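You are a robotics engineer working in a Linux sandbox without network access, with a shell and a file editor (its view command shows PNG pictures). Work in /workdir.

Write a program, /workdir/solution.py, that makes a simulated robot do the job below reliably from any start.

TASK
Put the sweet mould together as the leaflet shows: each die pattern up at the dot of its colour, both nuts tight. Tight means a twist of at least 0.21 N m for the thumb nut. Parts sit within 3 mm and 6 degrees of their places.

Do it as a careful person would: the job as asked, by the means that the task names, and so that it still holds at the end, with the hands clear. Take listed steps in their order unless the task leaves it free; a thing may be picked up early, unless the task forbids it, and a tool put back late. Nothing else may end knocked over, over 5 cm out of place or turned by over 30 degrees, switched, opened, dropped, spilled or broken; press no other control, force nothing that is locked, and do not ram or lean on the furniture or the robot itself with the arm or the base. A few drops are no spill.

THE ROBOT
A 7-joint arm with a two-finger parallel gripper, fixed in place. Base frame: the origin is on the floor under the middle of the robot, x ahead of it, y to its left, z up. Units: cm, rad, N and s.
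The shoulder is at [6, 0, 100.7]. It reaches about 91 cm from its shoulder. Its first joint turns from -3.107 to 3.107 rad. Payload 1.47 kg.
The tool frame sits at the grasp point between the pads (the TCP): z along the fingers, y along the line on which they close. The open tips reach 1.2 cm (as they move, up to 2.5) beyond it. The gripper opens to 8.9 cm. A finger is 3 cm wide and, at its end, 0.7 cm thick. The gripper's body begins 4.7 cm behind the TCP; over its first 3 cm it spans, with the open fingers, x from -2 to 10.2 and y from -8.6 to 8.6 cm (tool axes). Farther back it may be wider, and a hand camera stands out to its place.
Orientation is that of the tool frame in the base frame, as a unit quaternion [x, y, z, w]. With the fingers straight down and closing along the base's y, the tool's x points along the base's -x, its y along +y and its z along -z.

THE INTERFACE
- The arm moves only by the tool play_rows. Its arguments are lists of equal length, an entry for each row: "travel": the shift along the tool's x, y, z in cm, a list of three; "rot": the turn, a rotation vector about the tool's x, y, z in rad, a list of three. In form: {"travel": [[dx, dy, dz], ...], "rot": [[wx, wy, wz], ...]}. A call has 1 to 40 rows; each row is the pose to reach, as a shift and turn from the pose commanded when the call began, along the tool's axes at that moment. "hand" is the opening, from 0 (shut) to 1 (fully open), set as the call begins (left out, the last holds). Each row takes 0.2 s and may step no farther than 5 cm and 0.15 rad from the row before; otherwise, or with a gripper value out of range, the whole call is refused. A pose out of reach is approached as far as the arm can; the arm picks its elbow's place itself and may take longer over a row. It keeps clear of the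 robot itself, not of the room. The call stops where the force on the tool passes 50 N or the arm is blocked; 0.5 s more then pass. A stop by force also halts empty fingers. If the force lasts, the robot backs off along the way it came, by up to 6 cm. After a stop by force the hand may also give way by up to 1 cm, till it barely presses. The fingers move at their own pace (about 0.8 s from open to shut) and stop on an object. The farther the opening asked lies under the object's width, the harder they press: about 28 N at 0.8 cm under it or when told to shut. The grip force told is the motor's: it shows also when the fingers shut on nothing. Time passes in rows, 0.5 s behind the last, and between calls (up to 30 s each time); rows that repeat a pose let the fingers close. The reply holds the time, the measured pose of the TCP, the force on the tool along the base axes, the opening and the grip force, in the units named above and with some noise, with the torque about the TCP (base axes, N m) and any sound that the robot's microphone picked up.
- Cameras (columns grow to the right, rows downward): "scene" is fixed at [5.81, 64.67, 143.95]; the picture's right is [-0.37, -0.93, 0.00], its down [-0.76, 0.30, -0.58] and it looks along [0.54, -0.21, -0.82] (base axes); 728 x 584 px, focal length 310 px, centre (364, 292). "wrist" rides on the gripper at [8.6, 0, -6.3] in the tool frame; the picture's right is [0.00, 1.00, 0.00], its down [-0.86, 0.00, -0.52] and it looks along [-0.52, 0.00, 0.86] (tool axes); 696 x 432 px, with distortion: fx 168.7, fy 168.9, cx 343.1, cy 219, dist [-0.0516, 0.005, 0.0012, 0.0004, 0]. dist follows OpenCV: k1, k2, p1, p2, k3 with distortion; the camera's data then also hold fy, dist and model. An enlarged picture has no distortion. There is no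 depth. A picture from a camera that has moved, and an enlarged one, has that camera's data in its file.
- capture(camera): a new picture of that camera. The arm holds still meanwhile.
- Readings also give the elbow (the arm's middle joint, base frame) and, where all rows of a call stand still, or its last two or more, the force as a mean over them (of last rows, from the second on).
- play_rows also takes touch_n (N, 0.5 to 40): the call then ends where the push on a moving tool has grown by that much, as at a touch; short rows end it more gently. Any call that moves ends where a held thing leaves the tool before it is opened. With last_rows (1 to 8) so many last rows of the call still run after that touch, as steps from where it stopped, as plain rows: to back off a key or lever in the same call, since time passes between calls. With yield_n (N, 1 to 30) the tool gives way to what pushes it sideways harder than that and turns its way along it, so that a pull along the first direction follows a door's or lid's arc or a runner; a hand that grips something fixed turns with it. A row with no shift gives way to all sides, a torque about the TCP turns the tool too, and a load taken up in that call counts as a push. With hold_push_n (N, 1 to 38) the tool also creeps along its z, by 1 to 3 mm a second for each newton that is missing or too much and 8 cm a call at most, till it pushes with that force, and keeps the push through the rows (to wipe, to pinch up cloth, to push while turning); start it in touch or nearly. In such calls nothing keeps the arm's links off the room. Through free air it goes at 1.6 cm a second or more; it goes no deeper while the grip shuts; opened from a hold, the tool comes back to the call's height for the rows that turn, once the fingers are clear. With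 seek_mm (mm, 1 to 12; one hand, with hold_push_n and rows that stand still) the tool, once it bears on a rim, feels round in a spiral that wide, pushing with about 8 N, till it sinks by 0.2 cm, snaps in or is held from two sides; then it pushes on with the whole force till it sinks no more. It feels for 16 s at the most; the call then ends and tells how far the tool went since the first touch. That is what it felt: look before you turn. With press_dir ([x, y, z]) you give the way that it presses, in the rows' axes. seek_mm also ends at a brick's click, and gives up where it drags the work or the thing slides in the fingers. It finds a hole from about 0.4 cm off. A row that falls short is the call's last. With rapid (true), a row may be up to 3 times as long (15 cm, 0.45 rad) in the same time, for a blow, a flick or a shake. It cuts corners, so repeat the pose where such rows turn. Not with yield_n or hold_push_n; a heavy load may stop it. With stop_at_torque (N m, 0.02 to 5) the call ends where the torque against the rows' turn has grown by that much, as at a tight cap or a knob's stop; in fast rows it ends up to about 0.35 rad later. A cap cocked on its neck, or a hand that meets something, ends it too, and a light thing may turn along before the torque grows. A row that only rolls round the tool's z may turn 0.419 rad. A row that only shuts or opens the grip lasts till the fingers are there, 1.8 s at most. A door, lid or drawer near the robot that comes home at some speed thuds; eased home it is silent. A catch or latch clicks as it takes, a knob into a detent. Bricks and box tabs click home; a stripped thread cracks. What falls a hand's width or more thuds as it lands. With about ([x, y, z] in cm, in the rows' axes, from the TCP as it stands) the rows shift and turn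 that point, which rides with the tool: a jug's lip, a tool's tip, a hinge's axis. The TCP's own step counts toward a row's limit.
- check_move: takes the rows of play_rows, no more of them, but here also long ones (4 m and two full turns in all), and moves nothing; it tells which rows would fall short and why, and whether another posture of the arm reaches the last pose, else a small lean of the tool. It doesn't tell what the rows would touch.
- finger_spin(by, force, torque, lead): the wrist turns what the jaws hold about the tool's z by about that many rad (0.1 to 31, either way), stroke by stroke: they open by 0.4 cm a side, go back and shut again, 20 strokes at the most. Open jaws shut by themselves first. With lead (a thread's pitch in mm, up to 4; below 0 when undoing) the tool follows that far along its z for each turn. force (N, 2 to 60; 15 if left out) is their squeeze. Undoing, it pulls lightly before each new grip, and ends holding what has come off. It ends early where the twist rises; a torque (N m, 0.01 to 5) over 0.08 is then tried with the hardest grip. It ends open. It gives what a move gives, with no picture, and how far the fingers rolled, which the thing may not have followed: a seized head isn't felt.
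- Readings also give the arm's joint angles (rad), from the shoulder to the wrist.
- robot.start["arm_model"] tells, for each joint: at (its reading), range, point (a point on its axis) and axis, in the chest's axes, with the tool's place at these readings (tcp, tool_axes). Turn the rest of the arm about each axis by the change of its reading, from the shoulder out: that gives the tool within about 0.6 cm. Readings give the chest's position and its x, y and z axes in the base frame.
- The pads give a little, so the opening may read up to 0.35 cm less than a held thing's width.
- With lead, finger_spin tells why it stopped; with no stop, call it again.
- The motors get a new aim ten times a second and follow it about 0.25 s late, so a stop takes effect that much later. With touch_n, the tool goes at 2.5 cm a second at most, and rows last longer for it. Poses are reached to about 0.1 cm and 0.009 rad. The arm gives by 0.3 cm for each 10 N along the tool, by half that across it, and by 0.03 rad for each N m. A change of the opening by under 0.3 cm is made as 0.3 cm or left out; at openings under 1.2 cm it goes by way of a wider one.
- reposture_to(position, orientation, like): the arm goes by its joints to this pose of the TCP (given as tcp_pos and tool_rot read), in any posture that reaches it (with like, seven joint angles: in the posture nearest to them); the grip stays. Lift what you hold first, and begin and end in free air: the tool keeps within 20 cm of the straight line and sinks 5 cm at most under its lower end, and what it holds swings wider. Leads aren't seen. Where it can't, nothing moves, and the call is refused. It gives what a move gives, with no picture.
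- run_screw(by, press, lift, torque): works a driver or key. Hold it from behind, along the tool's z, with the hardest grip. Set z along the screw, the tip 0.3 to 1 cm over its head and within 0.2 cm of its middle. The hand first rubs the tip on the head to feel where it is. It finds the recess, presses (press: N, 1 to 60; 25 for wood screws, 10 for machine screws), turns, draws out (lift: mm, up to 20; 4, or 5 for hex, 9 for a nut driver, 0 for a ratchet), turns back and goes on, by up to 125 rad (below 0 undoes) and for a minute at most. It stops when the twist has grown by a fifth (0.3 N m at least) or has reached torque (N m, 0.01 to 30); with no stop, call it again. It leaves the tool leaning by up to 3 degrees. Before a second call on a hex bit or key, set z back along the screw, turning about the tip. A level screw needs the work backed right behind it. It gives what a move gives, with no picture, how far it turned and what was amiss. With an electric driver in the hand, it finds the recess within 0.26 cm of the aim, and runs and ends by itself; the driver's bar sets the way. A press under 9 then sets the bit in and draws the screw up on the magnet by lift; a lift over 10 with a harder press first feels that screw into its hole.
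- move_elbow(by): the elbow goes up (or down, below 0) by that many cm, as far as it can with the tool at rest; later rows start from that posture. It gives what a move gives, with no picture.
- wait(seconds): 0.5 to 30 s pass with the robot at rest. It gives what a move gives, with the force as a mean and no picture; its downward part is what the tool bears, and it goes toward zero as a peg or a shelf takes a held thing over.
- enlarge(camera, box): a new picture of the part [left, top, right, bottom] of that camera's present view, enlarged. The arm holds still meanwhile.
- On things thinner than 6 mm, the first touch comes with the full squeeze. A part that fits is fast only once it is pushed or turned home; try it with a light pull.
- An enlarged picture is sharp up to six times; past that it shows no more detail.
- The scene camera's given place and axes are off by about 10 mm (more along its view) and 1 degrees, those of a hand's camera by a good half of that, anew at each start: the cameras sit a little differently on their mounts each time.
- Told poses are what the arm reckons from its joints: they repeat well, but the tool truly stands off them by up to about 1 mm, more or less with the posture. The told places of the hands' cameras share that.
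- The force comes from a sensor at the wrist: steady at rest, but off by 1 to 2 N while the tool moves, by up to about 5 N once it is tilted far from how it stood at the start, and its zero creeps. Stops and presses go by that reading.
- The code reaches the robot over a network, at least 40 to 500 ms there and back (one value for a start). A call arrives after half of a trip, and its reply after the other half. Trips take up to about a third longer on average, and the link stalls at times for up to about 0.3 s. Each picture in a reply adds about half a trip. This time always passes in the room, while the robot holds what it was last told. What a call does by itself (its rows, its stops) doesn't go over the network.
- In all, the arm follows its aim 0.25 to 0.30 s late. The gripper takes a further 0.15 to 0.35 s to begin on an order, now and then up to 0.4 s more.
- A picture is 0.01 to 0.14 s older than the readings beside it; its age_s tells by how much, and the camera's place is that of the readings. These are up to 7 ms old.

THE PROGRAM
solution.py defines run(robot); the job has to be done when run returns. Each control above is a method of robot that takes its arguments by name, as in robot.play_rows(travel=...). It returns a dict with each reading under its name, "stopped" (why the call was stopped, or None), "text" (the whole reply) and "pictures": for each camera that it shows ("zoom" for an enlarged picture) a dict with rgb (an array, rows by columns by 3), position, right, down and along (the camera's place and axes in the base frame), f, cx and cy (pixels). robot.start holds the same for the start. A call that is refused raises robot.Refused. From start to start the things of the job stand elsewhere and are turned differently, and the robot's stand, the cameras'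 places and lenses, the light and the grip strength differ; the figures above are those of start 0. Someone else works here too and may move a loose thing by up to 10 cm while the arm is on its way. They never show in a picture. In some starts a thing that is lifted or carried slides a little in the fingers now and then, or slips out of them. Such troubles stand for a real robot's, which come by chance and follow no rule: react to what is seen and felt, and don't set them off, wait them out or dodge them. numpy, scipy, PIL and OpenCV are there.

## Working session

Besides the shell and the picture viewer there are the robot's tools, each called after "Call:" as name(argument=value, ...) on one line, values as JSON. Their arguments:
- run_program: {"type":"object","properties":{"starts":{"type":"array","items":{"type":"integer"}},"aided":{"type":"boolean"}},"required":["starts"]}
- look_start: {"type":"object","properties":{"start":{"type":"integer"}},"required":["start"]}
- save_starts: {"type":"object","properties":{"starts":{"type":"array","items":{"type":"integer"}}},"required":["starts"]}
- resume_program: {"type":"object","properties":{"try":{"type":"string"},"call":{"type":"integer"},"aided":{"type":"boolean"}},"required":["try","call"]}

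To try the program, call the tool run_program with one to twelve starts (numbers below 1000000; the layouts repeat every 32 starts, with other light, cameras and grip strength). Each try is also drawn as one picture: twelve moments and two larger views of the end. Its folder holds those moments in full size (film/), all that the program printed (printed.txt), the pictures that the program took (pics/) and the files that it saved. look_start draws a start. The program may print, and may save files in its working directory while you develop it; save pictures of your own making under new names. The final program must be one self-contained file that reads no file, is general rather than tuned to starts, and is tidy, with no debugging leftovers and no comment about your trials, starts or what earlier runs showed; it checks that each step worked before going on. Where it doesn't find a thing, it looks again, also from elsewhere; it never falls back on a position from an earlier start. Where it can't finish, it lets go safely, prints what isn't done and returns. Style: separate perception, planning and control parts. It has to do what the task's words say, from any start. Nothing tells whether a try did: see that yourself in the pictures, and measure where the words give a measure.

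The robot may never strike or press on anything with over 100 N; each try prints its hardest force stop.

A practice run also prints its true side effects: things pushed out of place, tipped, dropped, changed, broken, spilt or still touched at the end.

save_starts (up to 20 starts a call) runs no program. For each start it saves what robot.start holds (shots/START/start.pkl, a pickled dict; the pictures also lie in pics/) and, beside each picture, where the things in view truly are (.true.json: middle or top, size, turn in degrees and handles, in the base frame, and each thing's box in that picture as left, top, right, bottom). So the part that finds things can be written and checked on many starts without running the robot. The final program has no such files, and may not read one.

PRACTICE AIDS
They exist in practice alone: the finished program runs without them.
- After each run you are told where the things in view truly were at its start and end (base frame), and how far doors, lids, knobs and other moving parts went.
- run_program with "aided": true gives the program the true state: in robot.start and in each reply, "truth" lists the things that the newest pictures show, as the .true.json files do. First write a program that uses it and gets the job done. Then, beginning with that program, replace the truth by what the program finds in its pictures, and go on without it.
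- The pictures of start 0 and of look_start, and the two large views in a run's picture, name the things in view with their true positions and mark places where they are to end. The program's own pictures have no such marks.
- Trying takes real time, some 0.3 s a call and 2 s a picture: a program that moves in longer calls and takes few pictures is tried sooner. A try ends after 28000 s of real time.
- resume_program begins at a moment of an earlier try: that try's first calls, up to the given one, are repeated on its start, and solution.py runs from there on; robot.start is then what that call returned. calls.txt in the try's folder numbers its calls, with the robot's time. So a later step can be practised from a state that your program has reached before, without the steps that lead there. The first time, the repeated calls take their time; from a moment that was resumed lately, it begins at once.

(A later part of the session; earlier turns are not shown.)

Call:
run_program(starts=[33,13,11], aided=true)

```text
start 33: the program ran to its end; ended at 2005 s after 936 calls; force stops 0; side effects: none; picture: runs/020_start33/film.png
truly, at the start (base frame, cm): pink die middle [3.6, 56.7, 75.4], turned 26.0 degrees; green die middle [17.8, 47.9, 75.4], turned 139.0 degrees; yellow die middle [19.1, 56.8, 75.4], turned -150.0 degrees; mould plate middle [29.9, 31.6, 75.5], turned -49.0 degrees; wooden pusher middle [43.0, 49.0, 76.8], turned 16.0 degrees; wooden pusher middle [60.2, 27.7, 76.8], turned 120.0 degrees; wooden pusher middle [49.8, 11.8, 76.8], turned 123.0 degrees; thumb nut middle [41.5, 19.5, 74.9], turned -1.0 degrees; thumb nut middle [55.0, 30.8, 74.9], turned 52.0 degrees; mould leaflet middle [57.9, 59.8, 87.3], turned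 -45.0 degrees
truly, at the end (base frame, cm): pink die middle [34.8, 44.7, 77.0], turned -53.0 degrees; green die middle [38.7, 40.7, 77.0], turned 46.0 degrees; yellow die middle [42.5, 36.9, 77.0], turned -180.0 degrees; mould plate middle [38.7, 40.8, 78.3], turned -45.0 degrees; wooden pusher middle [43.0, 49.0, 76.8], turned 16.0 degrees; wooden pusher middle [60.2, 27.7, 76.8], turned 120.0 degrees; wooden pusher middle [49.8, 11.8, 76.8], turned 123.0 degrees; thumb nut middle [31.3, 48.2, 80.7], turned 16.0 degrees; thumb nut middle [37.8, 29.0, 74.9], turned -17.0 degrees
fitting the pink die: dropped on purpose
fitting the green die: dropped on purpose
fitting the yellow die: dropped on purpose
putting on thumb nut 1: dropped on purpose
putting on thumb nut 2: it can't be found
putting on thumb nut 2: it can't be found
putting on thumb nut 2: it can't be found
putting on thumb nut 2: it can't be found
putting on thumb nut 2: it can't be found
putting on thumb nut 2: it can't be found
putting on thumb nut 2: dropped on purpose
Not done: putting on thumb nut 2, and the steps after it.

start 13: the program ran to its end; ended at 1244 s after 620 calls; force stops 0; side effects: none; picture: runs/020_start13/film.png
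truly, at the start (base frame, cm): pink die middle [24.6, 61.8, 75.4], turned 152.0 degrees; green die middle [17.6, 55.8, 75.4], turned 146.0 degrees; yellow die middle [34.3, 62.1, 75.4], turned -70.0 degrees; mould plate middle [33.8, 37.8, 75.5], turned -47.0 degrees; wooden pusher middle [55.0, 43.6, 76.8], turned -34.0 degrees; wooden pusher middle [49.6, 26.1, 76.8], turned -27.0 degrees; wooden pusher middle [73.8, 28.6, 76.8], turned -132.0 degrees; thumb nut middle [58.9, 36.1, 74.9], turned -19.0 degrees; thumb nut middle [54.5, 8.9, 74.9], turned 169.0 degrees
truly, at the end (base frame, cm): pink die middle [38.3, 48.3, 77.0], turned -161.0 degrees; green die middle [42.2, 44.3, 77.0], turned 103.0 degrees; yellow die middle [46.1, 40.4, 77.0], turned -77.0 degrees; mould plate middle [42.2, 44.4, 78.3], turned -45.0 degrees; wooden pusher middle [55.0, 43.6, 76.8], turned -34.0 degrees; wooden pusher middle [49.6, 26.1, 76.8], turned -27.0 degrees; wooden pusher middle [73.8, 28.6, 76.8], turned -132.0 degrees; thumb nut middle [31.2, 46.6, 74.9], turned -66.0 degrees; thumb nut middle [34.8, 51.8, 80.7], turned -160.0 degrees
fitting the pink die: dropped on purpose
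fitting the green die: dropped on purpose
fitting the yellow die: dropped on purpose
putting on thumb nut 1: dropped on purpose
putting on thumb nut 2: the hand can't get at it
putting on thumb nut 2: the hand can't get at it
putting on thumb nut 2: the hand can't get at it
putting on thumb nut 2: the hand can't get at it
putting on thumb nut 2: the hand can't get at it
putting on thumb nut 2: the hand can't get at it
putting on thumb nut 2: the hand can't get at it
Not done: putting on thumb nut 2, and the steps after it.

start 11: the program ran to its end; ended at 3447 s after 1954 calls; force stops 0; side effects: none; picture: runs/020_start11/film.png
truly, at the start (base frame, cm): pink die middle [6.6, 72.3, 75.4], turned -58.0 degrees; green die middle [18.9, 65.9, 75.4], turned 46.0 degrees; yellow die middle [30.3, 56.7, 75.4], turned 40.0 degrees; mould plate middle [17.7, 38.6, 75.5], turned -66.0 degrees; wooden pusher middle [30.7, 23.4, 76.8], turned 90.0 degrees; wooden pusher middle [44.8, 12.3, 76.8], turned 62.0 degrees; wooden pusher middle [47.1, 35.5, 76.8], turned -86.0 degrees; thumb nut middle [39.6, 24.4, 74.9], turned 131.0 degrees; thumb nut middle [49.9, 22.4, 74.9], turned -167.0 degrees; bamboo posy middle [67.7, -6.6, 79.1], turned 10.0 degrees
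truly, at the end (base frame, cm): yellow die middle [35.5, 36.9, 77.0], turned -138.0 degrees; mould plate middle [31.6, 40.8, 78.3], turned -45.0 degrees; wooden pusher middle [27.7, 44.6, 81.1], turned 113.0 degrees; wooden pusher middle [31.7, 40.8, 81.1], turned 107.0 degrees; wooden pusher middle [51.5, 31.2, 75.6], turned 175.0 degrees; thumb nut middle [39.0, 33.4, 80.7], turned 19.0 degrees; thumb nut middle [24.2, 48.2, 80.7], turned -169.0 degrees; mould leaflet middle [46.6, 62.9, 87.3], turned -50.0 degrees
fitting the pink die: dropped on purpose
fitting the green die: dropped on purpose
fitting the yellow die: dropped on purpose
putting on thumb nut 1: dropped on purpose
putting on thumb nut 1: the arm was stopped: stopped in row 3: the held thing left the tool; the commanded pose is now the measured one
putting on thumb nut 2: the hand can't get at it
putting on thumb nut 2: the hand can't get at it
putting on thumb nut 2: the arm was stopped: stopped in row 1: the held thing left the tool; the commanded pose is now the measured one
putting on thumb nut 2: the hand can't get at it
putting on thumb nut 2: dropped on purpose
fitting pusher 1: dropped on purpose
fitting pusher 2: the arm was stopped: stopped in row 5: the held thing left the tool; the commanded pose is now the measured one
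fitting pusher 3: it can't be found
fitting pusher 3: it can't be found
fitting pusher 3: it can't be found
fitting pusher 3: it can't be found
fitting pusher 3: it can't be found
fitting pusher 3: it can't be found
fitting pusher 3: it can't be found
Not done: fitting pusher 3, and the steps after it.
```

```bash
cd /workdir && ls && wc -l src/*.py && cat tmp/dr.sh && cat build.sh
```

```text
__pycache__
build.sh
pics
runs
shots
solution.py
src
src_v1
start0
tmp
  281 src/a_geometry.py
  465 src/b_perception.py
  275 src/c_planning.py
  134 src/d_control.py
  428 src/e_job.py
  128 src/z_dev.py
   19 src/z_drop.py
 1730 total
#!/bin/bash
for d in /workdir/runs/$1_start*; do echo == $(basename $d) $(tail -1 $d/log.txt); grep -E "DROP|identify d|righting cpu|^(install|screw_down) MISHAP|SHORT|Error" $d/log.txt | sed -E 's/identify (d[0-9]+)_identify cpu [0-9.]+ guess \[[^]]*\]/\1/; s/-> \[[^]]*\]/->/; s/the arm was stopped: stopped in row [0-9]+: //; s/; the commanded.*//; s/ +/ /g' | cut -c1-${2:-140}; done
#!/bin/bash
cd /workdir
cat src/a_geometry.py src/b_perception.py src/c_planning.py src/d_control.py src/e_job.py > solution.py
for f in "$@"; do cat src/$f.py >> solution.py; done
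python3 -m py_compile solution.py && wc -l solution.py
```

```bash
cd /workdir && cat src/a_geometry.py src/b_perception.py
```

```text
"""Puts the sugar sweet mould together: dies, plate, thumb nuts, pushers.

Lengths are in cm and angles in rad. The file has five parts: geometry (poses
and the shapes of the kit and the hand), perception (fitting those shapes to
pictures), planning (grasps and paths), control (the arm) and the job itself.
"""
import itertools
from contextlib import suppress

import cv2
import numpy as np
from scipy.ndimage import maximum_filter1d
from scipy.spatial import ConvexHull
from scipy.spatial.transform import Rotation

# =============================================================================
# Geometry
# =============================================================================

UP = np.array([0.0, 0.0, 1.0])


def turn(rotvec):
    return Rotation.from_rotvec(rotvec).as_matrix()


def unit(v):
    return v / np.linalg.norm(v, axis=-1, keepdims=True)


def wrap(angle, period=2 * np.pi):
    return (angle + period / 2) % period - period / 2


def heading(v):
    return np.arctan2(v[1], v[0])


def leaning(lean, towards):
    """The rotation that leans the z axis towards a heading."""
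    return turn(towards * UP) @ turn((0, lean, 0))


class Pose:
    """A frame: its origin p and its axes, the columns of R."""

    def __init__(self, p, R=np.eye(3)):
        self.p, self.R = np.array(p, float), np.array(R, float)

    def __mul__(self, other):
        return Pose(self.apply(other.p), self.R @ other.R)

    def apply(self, points):
        return np.asarray(points) @ self.R.T + self.p

    def undo(self, points):
        return (points - self.p) @ self.R

    def inverse(self):
        return Pose(-self.R.T @ self.p, self.R.T)

    def moved(self, shift, rotvec=(0, 0, 0)):
        """Shifted, and turned about its own origin, along the outer axes."""
        return Pose(self.p + shift, turn(rotvec) @ self.R)

    @property
    def yaw(self):
        return heading(self.R[:, 0])

    @property
    def lean(self):
        return np.arccos(np.clip(self.R[2, 2], -1, 1))


ORIGIN = Pose((0, 0, 0))


# An edge is an array of samples, each a point followed by the tangent there.

def circle(x, z, radius, y=0.0):
    angles = np.linspace(0, 2 * np.pi, int(14 + 14 * radius), endpoint=False)
    cos, sin, zero = np.cos(angles), np.sin(angles), 0 * angles
    return np.column_stack([x + radius * cos, y + radius * sin, z + zero, -sin, cos, zero])


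def segment(start, end, spacing=0.5):
    start, end = np.array(start, float), np.array(end, float)
    count = max(3, int(np.linalg.norm(end - start) / spacing))
    points = start + np.outer((np.arange(count) + 0.5) / count, end - start)
    return np.hstack([points, np.tile(unit(end - start), (count, 1))])


def rectangle(half_x, half_y, z):
    corners = [(-half_x, -half_y, z), (half_x, -half_y, z), (half_x, half_y, z), (-half_x, half_y, z)]
    return np.vstack([segment(a, b) for a, b in zip(corners, corners[1:] + corners[:1])])


def flanks(x, radius, low, high, eye):
    """The two outline edges of an upright cylinder, as seen from eye."""
    offset = eye[:2] - (x, 0)
    half = np.arccos(min(1.0, radius / max(np.linalg.norm(offset), 1e-6)))
    feet = [(x + radius * np.cos(a), radius * np.sin(a)) for a in heading(offset) + np.array([half, -half])]
    return np.vstack([segment((*foot, low), (*foot, high), 0.3) for foot in feet])


class Turned:
    """A round part, standing on its origin; profile and rims are (radius, z) pairs."""

    def __init__(self, profile, rims, bore=0.0):
        self.radii, self.heights = np.array(profile, float).T
        self.heights = self.heights + 1e-6 * np.arange(len(profile))
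        self.rims, self.bore = rims, bore
        self.radius, self.height = self.radii.max(), profile[-1][1]
        self.box = np.array([((-self.radius, -self.radius, 0), (self.radius, self.radius, self.height))])
        levels = np.linspace(0, self.height, int(self.height / 0.4) + 2)
        self.skin = np.vstack([circle(0, z, self.radius_at(z))[:, :3] for z in levels]
                              + [circle(0, self.height, self.radii[-1] / 2)[:, :3]])

    def radius_at(self, z):
        return np.interp(z, self.heights, self.radii, left=0, right=0)

    def spans(self, points):
        """Which points lie within the outer shape; contains leaves the holes out."""
        return np.hypot(points[..., 0], points[..., 1]) < self.radius_at(points[..., 2]) - 0.01

    def contains(self, points):
        return self.spans(points) & (np.hypot(points[..., 0], points[..., 1]) >= self.bore)

    def edges(self, eye):
        walls = [flanks(0, self.radii[k], self.heights[k], self.heights[k + 1], eye)
                 for k in range(len(self.radii) - 1) if self.radii[k] == self.radii[k + 1]]
        return np.vstack([circle(0, z, radius) for radius, z in self.rims] + walls)


class Block:
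    """A board lying on its origin, with holes (x, radius, chamfer, depth), studs and dots."""

    def __init__(self, half_x, half_y, height, holes, studs=(), dots=()):
        self.half_x, self.half_y, self.height = half_x, half_y, height
        self.holes, self.studs = holes, studs
        self.radius = np.hypot(half_x, half_y)
        self.box = np.array([((-half_x, -half_y, 0), (half_x, half_y, height))])
        self.top_edges = np.vstack(
            [rectangle(half_x, half_y, height)]
            + [circle(x, height, radius + chamfer) for x, radius, chamfer, _ in holes]
            + [circle(x, height - chamfer, radius) for x, radius, chamfer, _ in holes]
            + [circle(x, height, DOT_RADIUS, DOT_Y) for x in dots]
            + [circle(x, height + STUD_HEIGHT, STUD_RADIUS - 0.1) for x in studs])
        face = np.array([(x, y, height) for x in np.linspace(-half_x, half_x, 36)
                         for y in np.linspace(-half_y, half_y, 9)])
        self.skin = np.vstack(
            [face[self.contains(face * (0.99, 0.99, 0.8))]]
            + [rectangle(half_x, half_y, z)[:, :3] for z in (0, height / 2, height)]
            + [circle(x, height + z, STUD_RADIUS)[::3, :3] for x in studs for z in np.linspace(0, STUD_HEIGHT, 8)])

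    def spans(self, points):
        return ((points > self.box[0, 0]) & (points < self.box[0, 1])).all(-1)

    def contains(self, points):
        x, y, z = np.moveaxis(points, -1, 0)
        inside = self.spans(points)
        for middle, radius, chamfer, depth in self.holes:
            mouth = np.maximum(z - self.height + chamfer, 0)
            inside &= (np.hypot(x - middle, y) > radius + mouth + 0.01) | (z < self.height - depth)
        for middle in self.studs:
            inside |= (np.hypot(x - middle, y) < STUD_RADIUS - 0.01) & (z > 0) & (z < self.height + STUD_HEIGHT)
        return inside

    def edges(self, eye):
        top = self.height + STUD_HEIGHT
        return np.vstack([self.top_edges] + [flanks(x, STUD_RADIUS, top - 2.5, top - 0.1, eye) for x in self.studs])


class Sheet:
    """A card that stands on its lower edge, the x axis, and leans back towards +y."""

    def __init__(self, half_x, length, lean):
        self.half_x, self.length = half_x, length
        self.slope = np.array([0, np.sin(lean), np.cos(lean)])
        self.radius, self.height = np.hypot(half_x, length), length * np.cos(lean)
        self.skin = np.array([(x, 0, 0) + s * self.slope for x in np.linspace(-half_x, half_x, 36)
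                              for s in np.linspace(0, length, 26)])

    def contains(self, points):
        x, y, z = np.moveaxis(points, -1, 0)
        behind = y - z * self.slope[1] / self.slope[2]
        return (abs(x) < self.half_x) & (z > 0) & (z < self.height) & (behind > 0.05) & (y < 20)

    spans = contains

    def edges(self, eye):
        left, right = np.array([-self.half_x, 0, 0]), np.array([self.half_x, 0, 0])
        return np.vstack([segment(left, right, 1.0)] + [segment(end, end + 16 * self.slope, 1.0) for end in (left, right)])


POCKETS, POCKET_DEPTH = (-5.5, 0.0, 5.5), 1.2
STUDS, STUD_RADIUS, STUD_HEIGHT = (-10.5, 10.5), 0.4, 4.6
DOT_Y, DOT_RADIUS = -3.69, 0.65
HOLE_RADIUS = 1.86

BASE = Block(12.5, 4.6, 2.8, [(x, 1.82, 0.15, POCKET_DEPTH) for x in POCKETS], STUDS, POCKETS)
PLATE = Block(12.5, 2.7, 3.0, [(x, HOLE_RADIUS, 0.2, 3.1) for x in POCKETS] + [(x, 0.45, 0.2, 3.1) for x in STUDS])
DIE = Turned([(1.68, 0), (1.8, 0.12), (1.8, 2.68), (1.68, 2.8)], [(1.8, 0.12), (1.8, 2.68), (1.68, 2.8)])
NUT = Turned([(0.8, 0), (0.8, 0.5), (1.48, 0.5), (1.48, 1.7), (1.42, 1.8)],
             [(0.8, 0), (0.55, 0), (1.47, 0.55), (1.425, 1.8), (0.43, 1.8)], 0.44)
PUSHER = Turned([(1.7, 0), (1.8, 0.1), (1.8, 1.7), (0.8, 1.7), (0.8, 3.4), (1.2, 3.8), (1.2, 5.2), (0.9, 5.5)],
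                [(1.8, 0.1), (1.8, 1.7), (1.2, 3.8), (1.2, 5.2), (0.9, 5.5)])
LEAFLET = Sheet(21.0, 29.7, 0.47)


class Thing:
    """A shape at a pose. Dies also have a colour; score tells how well a picture showed it."""

    def __init__(self, shape, pose, colour=None):
        self.shape, self.pose, self.colour, self.score = shape, pose, colour, 0.0

    def at(self, pose):
        return Thing(self.shape, pose, self.colour)

    def about(self, middle, rotation):
        """The same thing with its middle there, and turned so."""
        return self.at(Pose(middle - self.shape.height / 2 * rotation[:, 2], rotation))

    @property
    def kind(self):
        return self.shape, self.colour

    @property
    def middle(self):
        return self.pose.apply(self.shape.height / 2 * UP)

    @property
    def skin(self):
        return self.pose.apply(self.shape.skin)

    def contains(self, points):
        return self.shape.contains(self.pose.undo(points))


FULL_OPENING = 8.88
FINGER_HALF_WIDTH, FINGER_THICKNESS = 1.5, 0.72
PAD_MIDDLE = 0.9                # from the tip


def tip_reach(opening):
    """How far the finger tips stand beyond the TCP; they swing on links."""
    return np.sqrt(5.5 ** 2 - (opening / 2 - 0.9) ** 2) - 2.97


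def finger_boxes(opening):
    """Both fingers, from tip to knuckle, as (low, high) corners in the tool frame."""
    inner, tip = opening / 2, tip_reach(opening)
    right = [((-FINGER_HALF_WIDTH, inner, tip - 1.7), (FINGER_HALF_WIDTH, inner + FINGER_THICKNESS, tip)),
             ((-FINGER_HALF_WIDTH, inner, tip - 5.0), (FINGER_HALF_WIDTH, inner + 1.3, tip - 1.7)),
             ((-1.8, inner, tip - 6.5), (1.8, inner + 2.6, tip - 4.6)),
             ((-1.8, inner, -8.0), (1.8, inner + 4.2, tip - 6.0))]
    return np.array(right + [((x0, -y1, z0), (x1, -y0, z1)) for (x0, y0, z0), (x1, y1, z1) in right])


BODY_BOXES = np.array([((-2.5, -5.5, -8.0), (2.5, 5.5, -4.7)),      # palm
                       ((-4.5, -6.0, -16.0), (4.5, 6.0, -7.7)),     # housing
                       ((2.0, -2.2, -11.0), (10.5, 2.2, -4.7)),     # camera and its bracket
                       ((-8.0, -2.2, -12.0), (-2.0, 2.2, -7.7)),    # box at the back
                       ((-7.0, -7.0, -32.0), (7.0, 7.0, -16.0))])   # wrist


def box_corners(boxes):
    picks = np.array(list(itertools.product((0, 1), repeat=3)))
    return boxes[:, picks, np.arange(3)]


def hand_boxes(opening):
    return np.vstack([finger_boxes(opening), BODY_BOXES])


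def last_exits(points, directions, boxes):
    """For lines through the points: how far along each leaves the last of the boxes; -inf if it meets none."""
    directions = np.where(abs(directions) < 1e-6, 1e-6, directions)[..., None, :]
    low, high = ((boxes[:, side] - points[:, None]) / directions for side in (0, 1))
    enters, leaves = np.minimum(low, high).max(2), np.maximum(low, high).min(2)
    return np.where(enters < leaves, leaves, -np.inf).max(1)

# =============================================================================
# Perception
# =============================================================================

HUES = {"pink": 356.0, "yellow": 45.0, "green": 79.0}
OVERHEAD_SCALE = 10.0           # pixels per cm on the table
LEAST_RELIEF = 0.22
LEAST_SCORE = {BASE: 0.65, PLATE: 0.65, DIE: 0.7, NUT: 0.7, PUSHER: 0.55, LEAFLET: 0.5}


class View:
    """A picture without distortion. Its camera stands at told * mount; the fingers at tool are in front of it."""

    def __init__(self, rgb, told, mount, focal, centre, tool, opening, valid=None):
        self.image = cv2.GaussianBlur(rgb.astype(np.float32), (0, 0), 0.7)
        self.told, self.mount, self.focal, self.centre = told, mount, focal, np.array(centre, float)
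        self.tool, self.opening = tool, opening
        self.valid = np.ones(rgb.shape[:2], bool) if valid is None else valid
        self._field = None

    @property
    def camera(self):
        return self.told * self.mount

    def project(self, points):
        local = self.camera.undo(points)
        return local[..., :2] / np.maximum(local[..., 2:], 0.3) * self.focal + self.centre

    def on_level(self, pixels, z):
        """The points at height z that these pixels show."""
        flat = (np.asarray(pixels, float) - self.centre) / self.focal
        rays = np.concatenate([flat, np.ones_like(flat[..., :1])], -1) @ self.camera.R.T
        return self.camera.p + rays * (z - self.camera.p[2]) / np.minimum(rays[..., 2:], -0.05)

    def read(self, layer, pixels):
        """The values of a layer at these pixels, zero outside the picture."""
        u, v = np.moveaxis(np.rint(pixels).astype(int), -1, 0)
        height, width = self.valid.shape
        inside = (u >= 0) & (u < width) & (v >= 0) & (v < height)
        return layer[np.clip(v, 0, height - 1), np.clip(u, 0, width - 1)] * inside

    def shows(self, points):
        """Which points are in the picture and not behind the fingers."""
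        local, eye = self.tool.undo(points), self.tool.undo(self.camera.p)
        free = last_exits(local, unit(eye - local), np.vstack([finger_boxes(self.opening), BODY_BOXES[:1]])) < 0.1
        return free & self.read(self.valid, self.project(points))

    def scale_at(self, point):
        return self.focal / max(self.camera.undo(point)[2], 1.0)

    def shrunk(self, factor):
        if factor > 0.9:
            return self
        image, valid = (cv2.resize(layer, None, fx=factor, fy=factor, interpolation=cv2.INTER_AREA)
                        for layer in (self.image, self.valid.astype(np.float32)))
        return View(image, self.told, self.mount, self.focal * factor, (self.centre + 0.5) * factor - 0.5,
                    self.tool, self.opening, valid > 0.99)

    @property
    def field(self):
        """Edge direction as a complex number of twice its angle; near 1 in size on any clear edge."""
        if self._field is None:
            light = cv2.GaussianBlur(self.image.mean(2), (0, 0), 3)[..., None] + 30
            gradient = (cv2.Scharr(self.image, -1, 1, 0) + 1j * cv2.Scharr(self.image, -1, 0, 1)) / (32 * light)
            doubled = -(gradient ** 2).sum(2)
            self._field = (doubled / (abs(doubled) + 0.03 ** 2) * self.valid).astype(np.complex64)
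        return self._field


def overhead(views, table_z, middle, half_size):
    """Stitches views taken from one place into a view straight down from there."""
< truncated lines 354-470 >
...01])


def fit(thing, views, play, others=(), reaches=(0.2, 0.1, 0.06, 0.04), mount_play=np.zeros((6, 6))):
    """Refines the thing's pose, and with mount_play the camera's mount, on the pictures' edges.
    The columns of play are the shifts and turns that are to be expected."""
    basis = np.block([[play, np.zeros((6, 6))], [np.zeros((6, 6)), mount_play]])
    done = np.zeros(12)
    for reach in reaches:
        errors, weights, rates = map(np.concatenate, zip(*(edge_equations(thing, v, others, reach) for v in views)))
        rates, step = rates @ basis, np.zeros(12)
        tolerance = max(0.5, 0.3 * reach * max(view.scale_at(thing.middle) for view in views))
        for _ in range(6):
            weighted = rates.T * weights / (tolerance ** 2 + (errors - rates @ step) ** 2)
            step = np.linalg.solve(weighted @ rates + np.eye(12), weighted @ errors - done)
        done += step
        change = basis @ step
        middle = thing.middle + change[:3]
        thing.pose = thing.pose.moved(0, change[3:6])
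        thing.pose = thing.pose.moved(middle - thing.middle)
        for view in views:
            view.mount = view.mount * Pose(change[6:9], turn(change[9:]))


def ring_map(top, radius, z, table_z):
    """Over the table's pixels in an overhead view: how clear a level circle at height z above each is."""
    growth = (top.camera.p[2] - table_z) / (top.camera.p[2] - z)
    size = radius * growth * OVERHEAD_SCALE
    v, u = np.mgrid[-int(size) - 3:int(size) + 4, -int(size) - 3:int(size) + 4]
    band = np.exp(-((np.hypot(u, v) - size) / 1.0) ** 2)
    kernel = -band * np.exp(2j * np.arctan2(v, u)) / band.sum()
    response = cv2.filter2D(top.field.real.copy(), -1, kernel.real) + cv2.filter2D(top.field.imag.copy(), -1, kernel.imag)
    scaling = np.column_stack([np.eye(2) / growth, top.centre * (1 - 1 / growth)])
    return cv2.warpAffine(response, scaling, response.shape[::-1])


def peaks_of(response, top, table_z, least, most):
    rows, columns = np.nonzero((response >= cv2.dilate(response, np.ones((9, 9)))) & (response > least))
    order = np.argsort(-response[rows, columns])[:most]
    return top.on_level(np.column_stack([columns, rows])[order], table_z)


def find_block(shape, top, table_z, others=()):
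    """The best match for the base or the plate, lying flat, in an overhead view."""
    rings = ring_map(top, 1.95, table_z + shape.height - 0.1, table_z)
    rotations = turn(np.outer(np.arange(0, 2 * np.pi, 0.02), UP))
    points, tangents = (np.einsum("aij,nj->ani", rotations, part) for part in np.hsplit(shape.top_edges[::2], 2))
    matches = []
    for spot in peaks_of(rings, top, table_z, 0.15, 25):
        for hole in POCKETS:
            middles = spot - hole * rotations[:, :, 0]
            scores = outline_score(top, points + middles[:, None], tangents)
            matches.append((scores.max(), Thing(shape, Pose(middles[scores.argmax()], rotations[scores.argmax()]))))
    things = [thing for _, thing in sorted(matches, key=lambda match: -match[0])[:4]]
    for thing in things:
        fit(thing, [top], ON_TABLE + np.diag([0, 0, 0.3 * (shape is BASE), 0, 0, 0]), others, (0.4, 0.25, 0.15))
    things = [thing for thing in things if is_there(thing, top, others) and not overlaps(thing, others)]
    return max(things, key=lambda thing: thing.score, default=None)


def overlaps(thing, others):
    core = thing.middle + 0.7 * (thing.skin - thing.middle)
    return any(other.shape.spans(other.pose.undo(core)).mean() > 0.1 for other in others)


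def colour_at(view, points):
    """Hue in degrees and saturation at these points, or None if they don't show."""
    pixels = view.project(points)[view.shows(points)]
    if len(pixels) < 3:
        return None
    rgb = np.median([view.read(view.image[..., k], pixels) for k in range(3)], axis=1)
    return cv2.cvtColor(np.float32(rgb / 255)[None, None], cv2.COLOR_RGB2HSV)[0, 0, :2]


def hue_error(hue, colour):
    return abs(wrap(hue - HUES[colour], 360))


def die_colour(die, view):
    """The colour of a die's top, or None if what stands there has none of the dies' colours."""
    sample = colour_at(view, die.pose.apply(circle(0, DIE.height, 1.1)[:, :3]))
    if sample is None:
        return None
    colour = min(HUES, key=lambda name: hue_error(sample[0], name))
    plain_wood = colour == "yellow" and sample[1] < 0.55
    return None if plain_wood or sample[1] < 0.15 or hue_error(sample[0], colour) > 25 else colour


def dot_colours(base, views):
    """The colours of the dots, pocket by pocket."""
    samples = [[colour_at(view, base.pose.apply(circle(x, BASE.height, DOT_RADIUS / 2, DOT_Y)[:, :3]))
                for view in views] for x in POCKETS]
    return min(itertools.permutations(HUES), key=lambda order: sum(
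        hue_error(sample[0], colour) for colour, dot in zip(order, samples) for sample in dot if sample is not None))


CUES = {DIE: [(1.75, 2.75)], NUT: [(1.44, 1.8), (0.43, 1.8)], PUSHER: [(1.8, 1.7), (1.2, 5.2), (0.9, 5.5)]}


def find_round_parts(top, table_z, others):
    """The dies, nuts and pushers that stand on the table in an overhead view."""
    matches = []
    for shape, cues in CUES.items():
        response = np.mean([ring_map(top, radius, table_z + z, table_z) for radius, z in cues], axis=0)
        for spot in peaks_of(response, top, table_z, 0.2, 25):
            thing = Thing(shape, Pose(spot))
            if overlaps(thing, others) or share_in_sight(thing, top, others) < 0.6:
                continue
            fit(thing, [top], ON_TABLE, others, (0.2, 0.12))
            if shape is DIE:
                thing.colour = die_colour(thing, top)
            if is_there(thing, top, others) and (shape is not DIE or thing.colour):
                matches.append(thing)
    found = []
    for thing in sorted(matches, key=lambda match: -match.score):
        if not overlaps(thing, found):
            found.append(thing)
    return found


def find_leaflet(top, base, others):
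    """The leaflet that stands behind the base, told from the wood by its paler colour."""
    paleness = cv2.GaussianBlur(top.image[..., 2] / (top.image[..., 0] + 1), (0, 0), 3)
    outline = LEAFLET.edges(None)[::2, :3]
    inwards = np.where(outline[:, 2:] < 1e-6, LEAFLET.slope, -np.sign(outline[:, :1]) * (1, 0, 0))
    spots = base.pose.apply([(x, y, 0) for x in np.arange(-30, 30, 1.0) for y in np.arange(3, 36, 0.7)])
    best = 0.0, None
    for yaw in base.pose.yaw + np.arange(-0.6, 0.6, 0.04):
        rotation = turn(yaw * UP)
        inner, outer = (top.project(spots[:, None] + (outline + side * inwards) @ rotation.T) for side in (0.6, -0.8))
        contrast = np.clip(top.read(paleness, inner) - top.read(paleness, outer), -0.15, 0.15)
        scores = (contrast * top.read(top.valid, inner) * top.read(top.valid, outer)).mean(1)
        if scores.max() > best[0]:
            best = scores.max(), Thing(LEAFLET, Pose(spots[scores.argmax()], rotation))
    if best[0] < 0.05:
        return None
    fit(best[1], [top], ON_TABLE, others, (0.7, 0.4, 0.2))
    return best[1] if is_there(best[1], top, others) else None


def locate(thing, view, others, reach):
    """Finds a thing again within reach of where it stood."""
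    snap(thing, view, shift_grid((1, 0, 0), (0, 1, 0), reach), others)
    fit(thing, [view], ON_TABLE, others, (0.3, 0.15, 0.08, 0.05))
    return is_there(thing, view, others)


def locate_in_hand(part, view, others):
    """Finds a held part. It is taken to be where it was, or else to have sunk between the
    pads, unless the picture clearly speaks for a slide sideways or a swing."""
    x, _, z = view.tool.R.T
    guesses = []
    for doubt, shifts, play in ((0, np.zeros((1, 3)), SUNK_IN_HAND),
                                (0.04, np.outer(np.arange(-0.6, 1.3, 0.1), z), SUNK_IN_HAND),
                                (0.15, shift_grid(x, z, 0.8), SWUNG_IN_HAND)):
        guess = part.at(part.pose)
        snap(guess, view, shifts, others)
        fit(guess, [view], np.kron(np.eye(2), view.tool.R) @ play, others, (0.2, 0.1, 0.06, 0.04))
        if is_there(guess, view, others):
            guesses.append((guess.score - doubt, guess.pose))
    if guesses:
        part.pose = max(guesses, key=lambda guess: guess[0])[1]
    return bool(guesses)


def changed_spots(top, before, table_z):
    """The points of the table round which an overhead view differs most from an earlier one from the same place."""
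    spot = top.on_level(top.centre, table_z)
    shift = np.column_stack([np.eye(2), top.project(spot) - before.project(spot)])
    image, valid = (cv2.warpAffine(layer, shift, top.valid.shape) for layer in (before.image, np.float32(before.valid)))
    ratio = np.log(cv2.GaussianBlur(top.image, (0, 0), 1.2) + 15) - np.log(cv2.GaussianBlur(image, (0, 0), 1.2) + 15)
    light = ratio.mean(2)
    difference = np.linalg.norm(ratio - light[..., None], axis=2) + abs(light - cv2.GaussianBlur(light, (0, 0), 6))
    grid = np.mgrid[:len(valid):5, :len(valid):5].T
    clear = top.shows(top.on_level(grid.reshape(-1, 2), table_z)).reshape(grid.shape[:2])
    clear = cv2.erode(cv2.resize(np.float32(clear), valid.shape) * valid, np.ones((25, 25))) > 0.99
    return peaks_of(cv2.GaussianBlur(np.clip(difference - 0.05, 0, 0.12) * clear, (0, 0), 12), top, table_z, 0.006, 20)


def without(view, things):
    """The view with the edges of known things blanked out."""
    valid = np.uint8(view.valid)
    for thing in things:
        points, tangents = visible_edges(thing, view, [other for other in things if other is not thing])
        strokes = np.int32(np.rint(view.project(points[:, None] + [[-0.25], [0.25]] * tangents[:, None])))
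        cv2.polylines(valid, list(strokes), False, 0, max(1, round(0.16 * view.scale_at(thing.middle))))
    return View(view.image, view.told, view.mount, view.focal, view.centre, view.tool, view.opening, valid > 0)


TUMBLES = [leaning(lean, towards) for lean in np.linspace(0, np.pi, 15)
           for towards in np.linspace(0, 2 * np.pi, int(28 * np.sin(lean)) + 1, endpoint=False)]


def tumbled_guesses(part, views, spots, count):
    """Distinct poses of a round part, turned any way with its middle at one of the spots, that suit the views best."""
    middle, matches, guesses = spots.mean(0), [], []
    views = [view.shrunk(5 / view.scale_at(middle)) for view in views]
    for rotation in TUMBLES:
        if part.shape is not DIE or rotation[2, 2] > -0.01:     # a die's outline is the same either way up
            edges = [facing_edges(part.about(middle, rotation), view.camera.p) for view in views]
            scores = np.mean([outline_score(view, points[::2] + (spots - middle)[:, None], tangents[::2])
                              for view, (points, tangents) in zip(views, edges)], axis=0)
            matches.append((scores.max(), part.about(spots[scores.argmax()], rotation)))
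    for _, guess in sorted(matches, key=lambda match: -match[0]):
        if all(guess.pose.R[:, 2] @ other.pose.R[:, 2] < 0.94 for other in guesses):
            guesses.append(guess)
    return guesses[:count]


def best_fit(guesses, views, others, table_z):
    """Of these guesses, each refined, the one that the views bear out best; it may not be inside anything."""
    views = [view.shrunk(1.5 * OVERHEAD_SCALE / view.scale_at(guesses[0].middle)) for view in views]
    for guess in guesses:
        fit(guess, views, ANY_WAY, others, (0.3, 0.15, 0.08))
        guess.score = np.mean([outline_score(view, *visible_edges(guess, view, others)) for view in views])
        guess.score *= np.mean([share_in_sight(guess, view, others) for view in views]) ** 0.25
        if len(views) > 1:
            guess.score -= max(0, table_z - 0.2 - guess.skin[:, 2].min()) + sum(thing.contains(guess.skin).mean() for thing in others)
    return max(guesses, key=lambda guess: guess.score)


def find_stray(part, view, spot, table_z):
    """The likeliest pose of a round part that an overhead view shows near a spot of the table."""
    pixels = view.project(spot + shift_grid((1, 0, 0), (0, 1, 0), 2.0, 0.2))
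    spots = np.vstack([view.on_level(pixels, table_z + height) for height in (1.5, 5.5)])
    return best_fit(tumbled_guesses(part, [view], spots, 6), [view], (), table_z)


def relief(die, view):
    """From 0 to 1: how patterned the die's top looks, and how squarely the view faces it."""
    view = view.shrunk(2 * OVERHEAD_SCALE / view.scale_at(die.middle))
    face = die.pose.apply(np.vstack([circle(0, DIE.height, radius)[:, :3] for radius in np.arange(0.3, 1.4, 0.1)]))
    facing = unit(view.camera.p - face[0]) @ die.pose.R[:, 2] * view.shows(face).mean()
    return abs(view.read(view.field, view.project(face))).mean(), facing


def pattern_up(die, views):
    """The die, turned over if need be, so that its top is the end with the pattern."""
    ends = die, die.about(die.middle, die.pose.R @ turn((0, np.pi, 0)))
    votes = [sum((depth - LEAST_RELIEF) * max(0, facing - 0.3) for depth, facing in (relief(end, view) for view in views))
             for end in ends]
    return ends[np.argmax(votes)]


def identify(guess, views, others, table_z):
    """How a round part lies that the first view has shown at guess; None if the other views don't bear that out."""
    blanked = [without(view, others) for view in views]
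    pixels = views[0].project(guess.middle + shift_grid((1, 0, 0), (0, 1, 0), 0.6, 0.2))
    spots = np.vstack([views[0].on_level(pixels, table_z + height) for height in np.arange(0.7, 9.2, 0.3)])
    best = best_fit([guess.at(guess.pose)] + tumbled_guesses(guess, blanked, spots, 10), blanked, others, table_z)
    if best.score < LEAST_SCORE[best.shape] - 0.15:
        return None
    if best.shape is DIE:
        if best.colour not in [die_colour(best, view) for view in views]:
            return None
        best = pattern_up(best, views[1:])
    lean = best.pose.lean if np.sin(best.pose.lean) > 0.08 else np.pi * round(best.pose.lean / np.pi)
    return best.about(best.middle, leaning(lean, heading(best.pose.R[:, 2])))


def calibrate(base, views, others):
    """Finds how the camera truly sits on the hand, and the base, from views from several sides."""
    rows, middles = [], []
    for view in views:
        seen = base.at(base.pose)
        snap(seen, view, shift_grid((1, 0, 0), (0, 1, 0), 2.0), others)
        fit(seen, [view], UPRIGHT, others, (0.5, 0.3, 0.15))
        rows.append(np.hstack([np.eye(3), -view.camera.R]))
        middles.append(seen.middle)
    rows = np.vstack(rows + [np.hstack([np.zeros((3, 3)), 0.1 * np.eye(3)])])
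    middle, shift = np.split(np.linalg.lstsq(rows, np.hstack(middles + [np.zeros(3)]), rcond=None)[0], 2)
    base.pose = base.pose.moved(middle - base.middle)
    for view in views:
        view.mount = view.mount * Pose(shift)
    fit(base, views, UPRIGHT, others, (0.4, 0.25, 0.15, 0.1, 0.06, 0.04), MOUNT_PLAY)
    return all([is_there(base, view, others) for view in views])
```

```bash
cd /workdir && sed -n 70,192p src/b_perception.py
```

```text
def overhead(views, table_z, middle, half_size):
    """Stitches views taken from one place into a view straight down from there."""
    camera = Pose(views[0].camera.p, np.diag([1, -1, -1]))
    pixels, focal = int(2 * half_size * OVERHEAD_SCALE), (camera.p[2] - table_z) * OVERHEAD_SCALE
    centre = pixels / 2 + (camera.p[:2] - middle[:2]) * (1, -1) * OVERHEAD_SCALE
    total, weights = np.zeros((pixels, pixels, 3), np.float32), np.zeros((pixels, pixels), np.float32)
    for view in views:
        view = view.shrunk(1.5 * OVERHEAD_SCALE / view.scale_at(np.array([*middle[:2], table_z])))
        lens = [np.array([[f, 0, x], [0, f, y], [0, 0, 1]]) for f, (x, y) in ((view.focal, view.centre), (focal, centre))]
        warp = lens[0] @ view.camera.R.T @ camera.R @ np.linalg.inv(lens[1])
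        weight = cv2.distanceTransform(np.pad(view.valid, 1).astype(np.uint8), cv2.DIST_L2, 3)[1:-1, 1:-1] ** 2
        image, weight = (cv2.warpPerspective(layer, warp, (pixels, pixels), flags=cv2.WARP_INVERSE_MAP | cv2.INTER_LINEAR)
                         for layer in (view.image, weight))
        steps = np.arange(pixels)
        weight *= warp[2, 0] * steps + warp[2, 1] * steps[:, None] + warp[2, 2] > 0
        total += image * weight[..., None]
        weights += weight
    valid = cv2.erode((weights > 1).astype(np.uint8), np.ones((7, 7))) > 0
    return View(total / np.maximum(weights, 1e-3)[..., None], camera, ORIGIN, focal, centre, view.tool, view.opening, valid)


def hidden(points, eye, things):
    """Which points have one of the things between them and the eye."""
    towards = unit(eye - points)
    rays = points[:, None] + np.geomspace(0.06, 30, 52)[:, None] * towards[:, None]
    blocked = np.zeros(len(points), bool)
    for thing in things:
        near = np.linalg.norm(np.cross(thing.middle - points, towards), axis=1) < thing.shape.radius + 3
        blocked[near] |= thing.contains(rays[near]).any(1)
    return blocked


def facing_edges(thing, eye):
    """The points and tangents of the edges that the thing turns to the eye."""
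    edges = thing.shape.edges(thing.pose.undo(eye))
    points, tangents = thing.pose.apply(edges[:, :3]), edges[:, 3:] @ thing.pose.R.T
    facing = ~hidden(points, eye, [thing])
    return points[facing], tangents[facing]


def visible_edges(thing, view, others=()):
    points, tangents = facing_edges(thing, view.camera.p)
    free = view.shows(points) & ~hidden(points, view.camera.p, others)
    return points[free], tangents[free]


def share_in_sight(thing, view, others):
    return len(visible_edges(thing, view, others)[0]) / len(facing_edges(thing, view.camera.p)[0])


def outline_score(view, points, tangents):
    """From about 0 to 1: how well the picture's edges run along these (over the last but one axis)."""
    pixels = view.project(points)
    along = view.project(points + 0.02 * tangents) - pixels
    along = along[..., 0] - 1j * along[..., 1]
    agreement = (view.read(view.field, pixels) * (along / (abs(along) + 1e-9)) ** 2).real
    return agreement.sum(-1) / np.maximum(view.read(view.valid, pixels).sum(-1), 0.5 * points.shape[-2] + 1)


def is_there(thing, view, others=()):
    """Scores the thing on the picture, and tells whether that is good enough; less will do in the hand's shadow."""
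    allowance = 0.22 * (np.linalg.norm(thing.middle - view.tool.p) < 12)
    view = view.shrunk(2 * OVERHEAD_SCALE / view.scale_at(thing.middle))
    thing.score = float(outline_score(view, *visible_edges(thing, view, others)))
    return thing.score > LEAST_SCORE[thing.shape] - allowance and share_in_sight(thing, view, others) > 0.3


def snap(thing, view, shifts, others=()):
    """Moves the thing by whichever of the shifts suits the picture best."""
    view = view.shrunk(OVERHEAD_SCALE / view.scale_at(thing.middle))
    points, tangents = visible_edges(thing, view, others)
    scores = outline_score(view, points + shifts[:, None], tangents)
    thing.pose = thing.pose.moved(shifts[scores.argmax()])


def shift_grid(axis_a, axis_b, reach, step=0.1):
    steps = np.arange(-reach, reach + step / 2, step)
    return np.array([a * np.asarray(axis_a) + b * np.asarray(axis_b) for a in steps for b in steps])


def nearest_edges(view, pixels, normals, reach):
    """For each pixel, the offset along its normal to a clear edge close by, and a weight."""
    offsets = np.arange(-reach - 1, reach + 1.01, 0.5)
    lines = pixels[:, None] + offsets[:, None] * normals[:, None]
    sideways = normals[:, None, ::-1] * (1, -1)
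    profiles = np.mean([cv2.remap(view.image, (lines + k * sideways).astype(np.float32), None, cv2.INTER_CUBIC,
                                  borderMode=cv2.BORDER_REPLICATE) for k in (-1.5, 0, 1.5)], axis=0)
    slope, offsets = np.linalg.norm(profiles[:, 2:] - profiles[:, :-2], axis=2), offsets[1:-1]
    peaks = (slope[:, 1:-1] >= slope[:, 2:]) & (slope[:, 1:-1] > slope[:, :-2])
    merit = peaks * np.sqrt(slope[:, 1:-1]) * np.exp(-(offsets[1:-1] / reach) ** 2)
    rows, best = np.arange(len(pixels)), merit.argmax(1) + 1
    before, peak, after = (slope[rows, best + k] for k in (-1, 0, 1))
    found = offsets[best] + np.clip(0.25 * (before - after) / np.minimum(before - 2 * peak + after, -1e-6), -0.5, 0.5)
    usable = peaks.any(1) & view.read(view.valid, pixels + found[:, None] * normals)
    return found, usable * np.clip((peak - 1.5) / 8, 0, 1)


def edge_equations(thing, view, others, reach):
    """Pixel errors of the thing's edges, their weights, and their rates of change with
    the thing's pose (shift, turn) and the camera's (shift, turn, along its own axes)."""
    points, tangents = visible_edges(thing, view, others)
    if not len(points):
        return np.zeros(0), np.zeros(0), np.zeros((0, 12))
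    pixels = view.project(points)
    along = view.project(points + 0.02 * tangents) - pixels
    normals = unit(along[:, ::-1] * (1, -1) + 1e-9)
    errors, weights = nearest_edges(view, pixels, normals, max(1.5, reach * view.scale_at(thing.middle)))
    local = view.camera.undo(points)
    rates = np.column_stack([normals, -(normals * local[:, :2]).sum(1) / local[:, 2]]) * view.focal / local[:, 2:]
    outer = rates @ view.camera.R.T
    return errors, weights, np.hstack([outer, np.cross(points - thing.middle, outer), -rates, -np.cross(local, rates)])


ON_TABLE = np.diag([1.0, 1.0, 0, 0, 0, 0.05])
UPRIGHT = np.diag([1.0, 1.0, 1.0, 0, 0, 0.05])
ANY_WAY = np.diag([0.5, 0.5, 0.5, 0.2, 0.2, 0.2])
SUNK_IN_HAND = np.diag([0.03, 0.1, 0.5, 0.003, 0.002, 0.003])
SWUNG_IN_HAND = np.diag([0.5, 0.1, 0.5, 0.003, 0.05, 0.003])
MOUNT_PLAY = np.diag([0.3, 0.3, 0.3, 0.01, 0.01, 0.01])


def fit(thing, views, play, others=(), reaches=(0.2, 0.1, 0.06, 0.04), mount_play=np.zeros((6, 6))):
```

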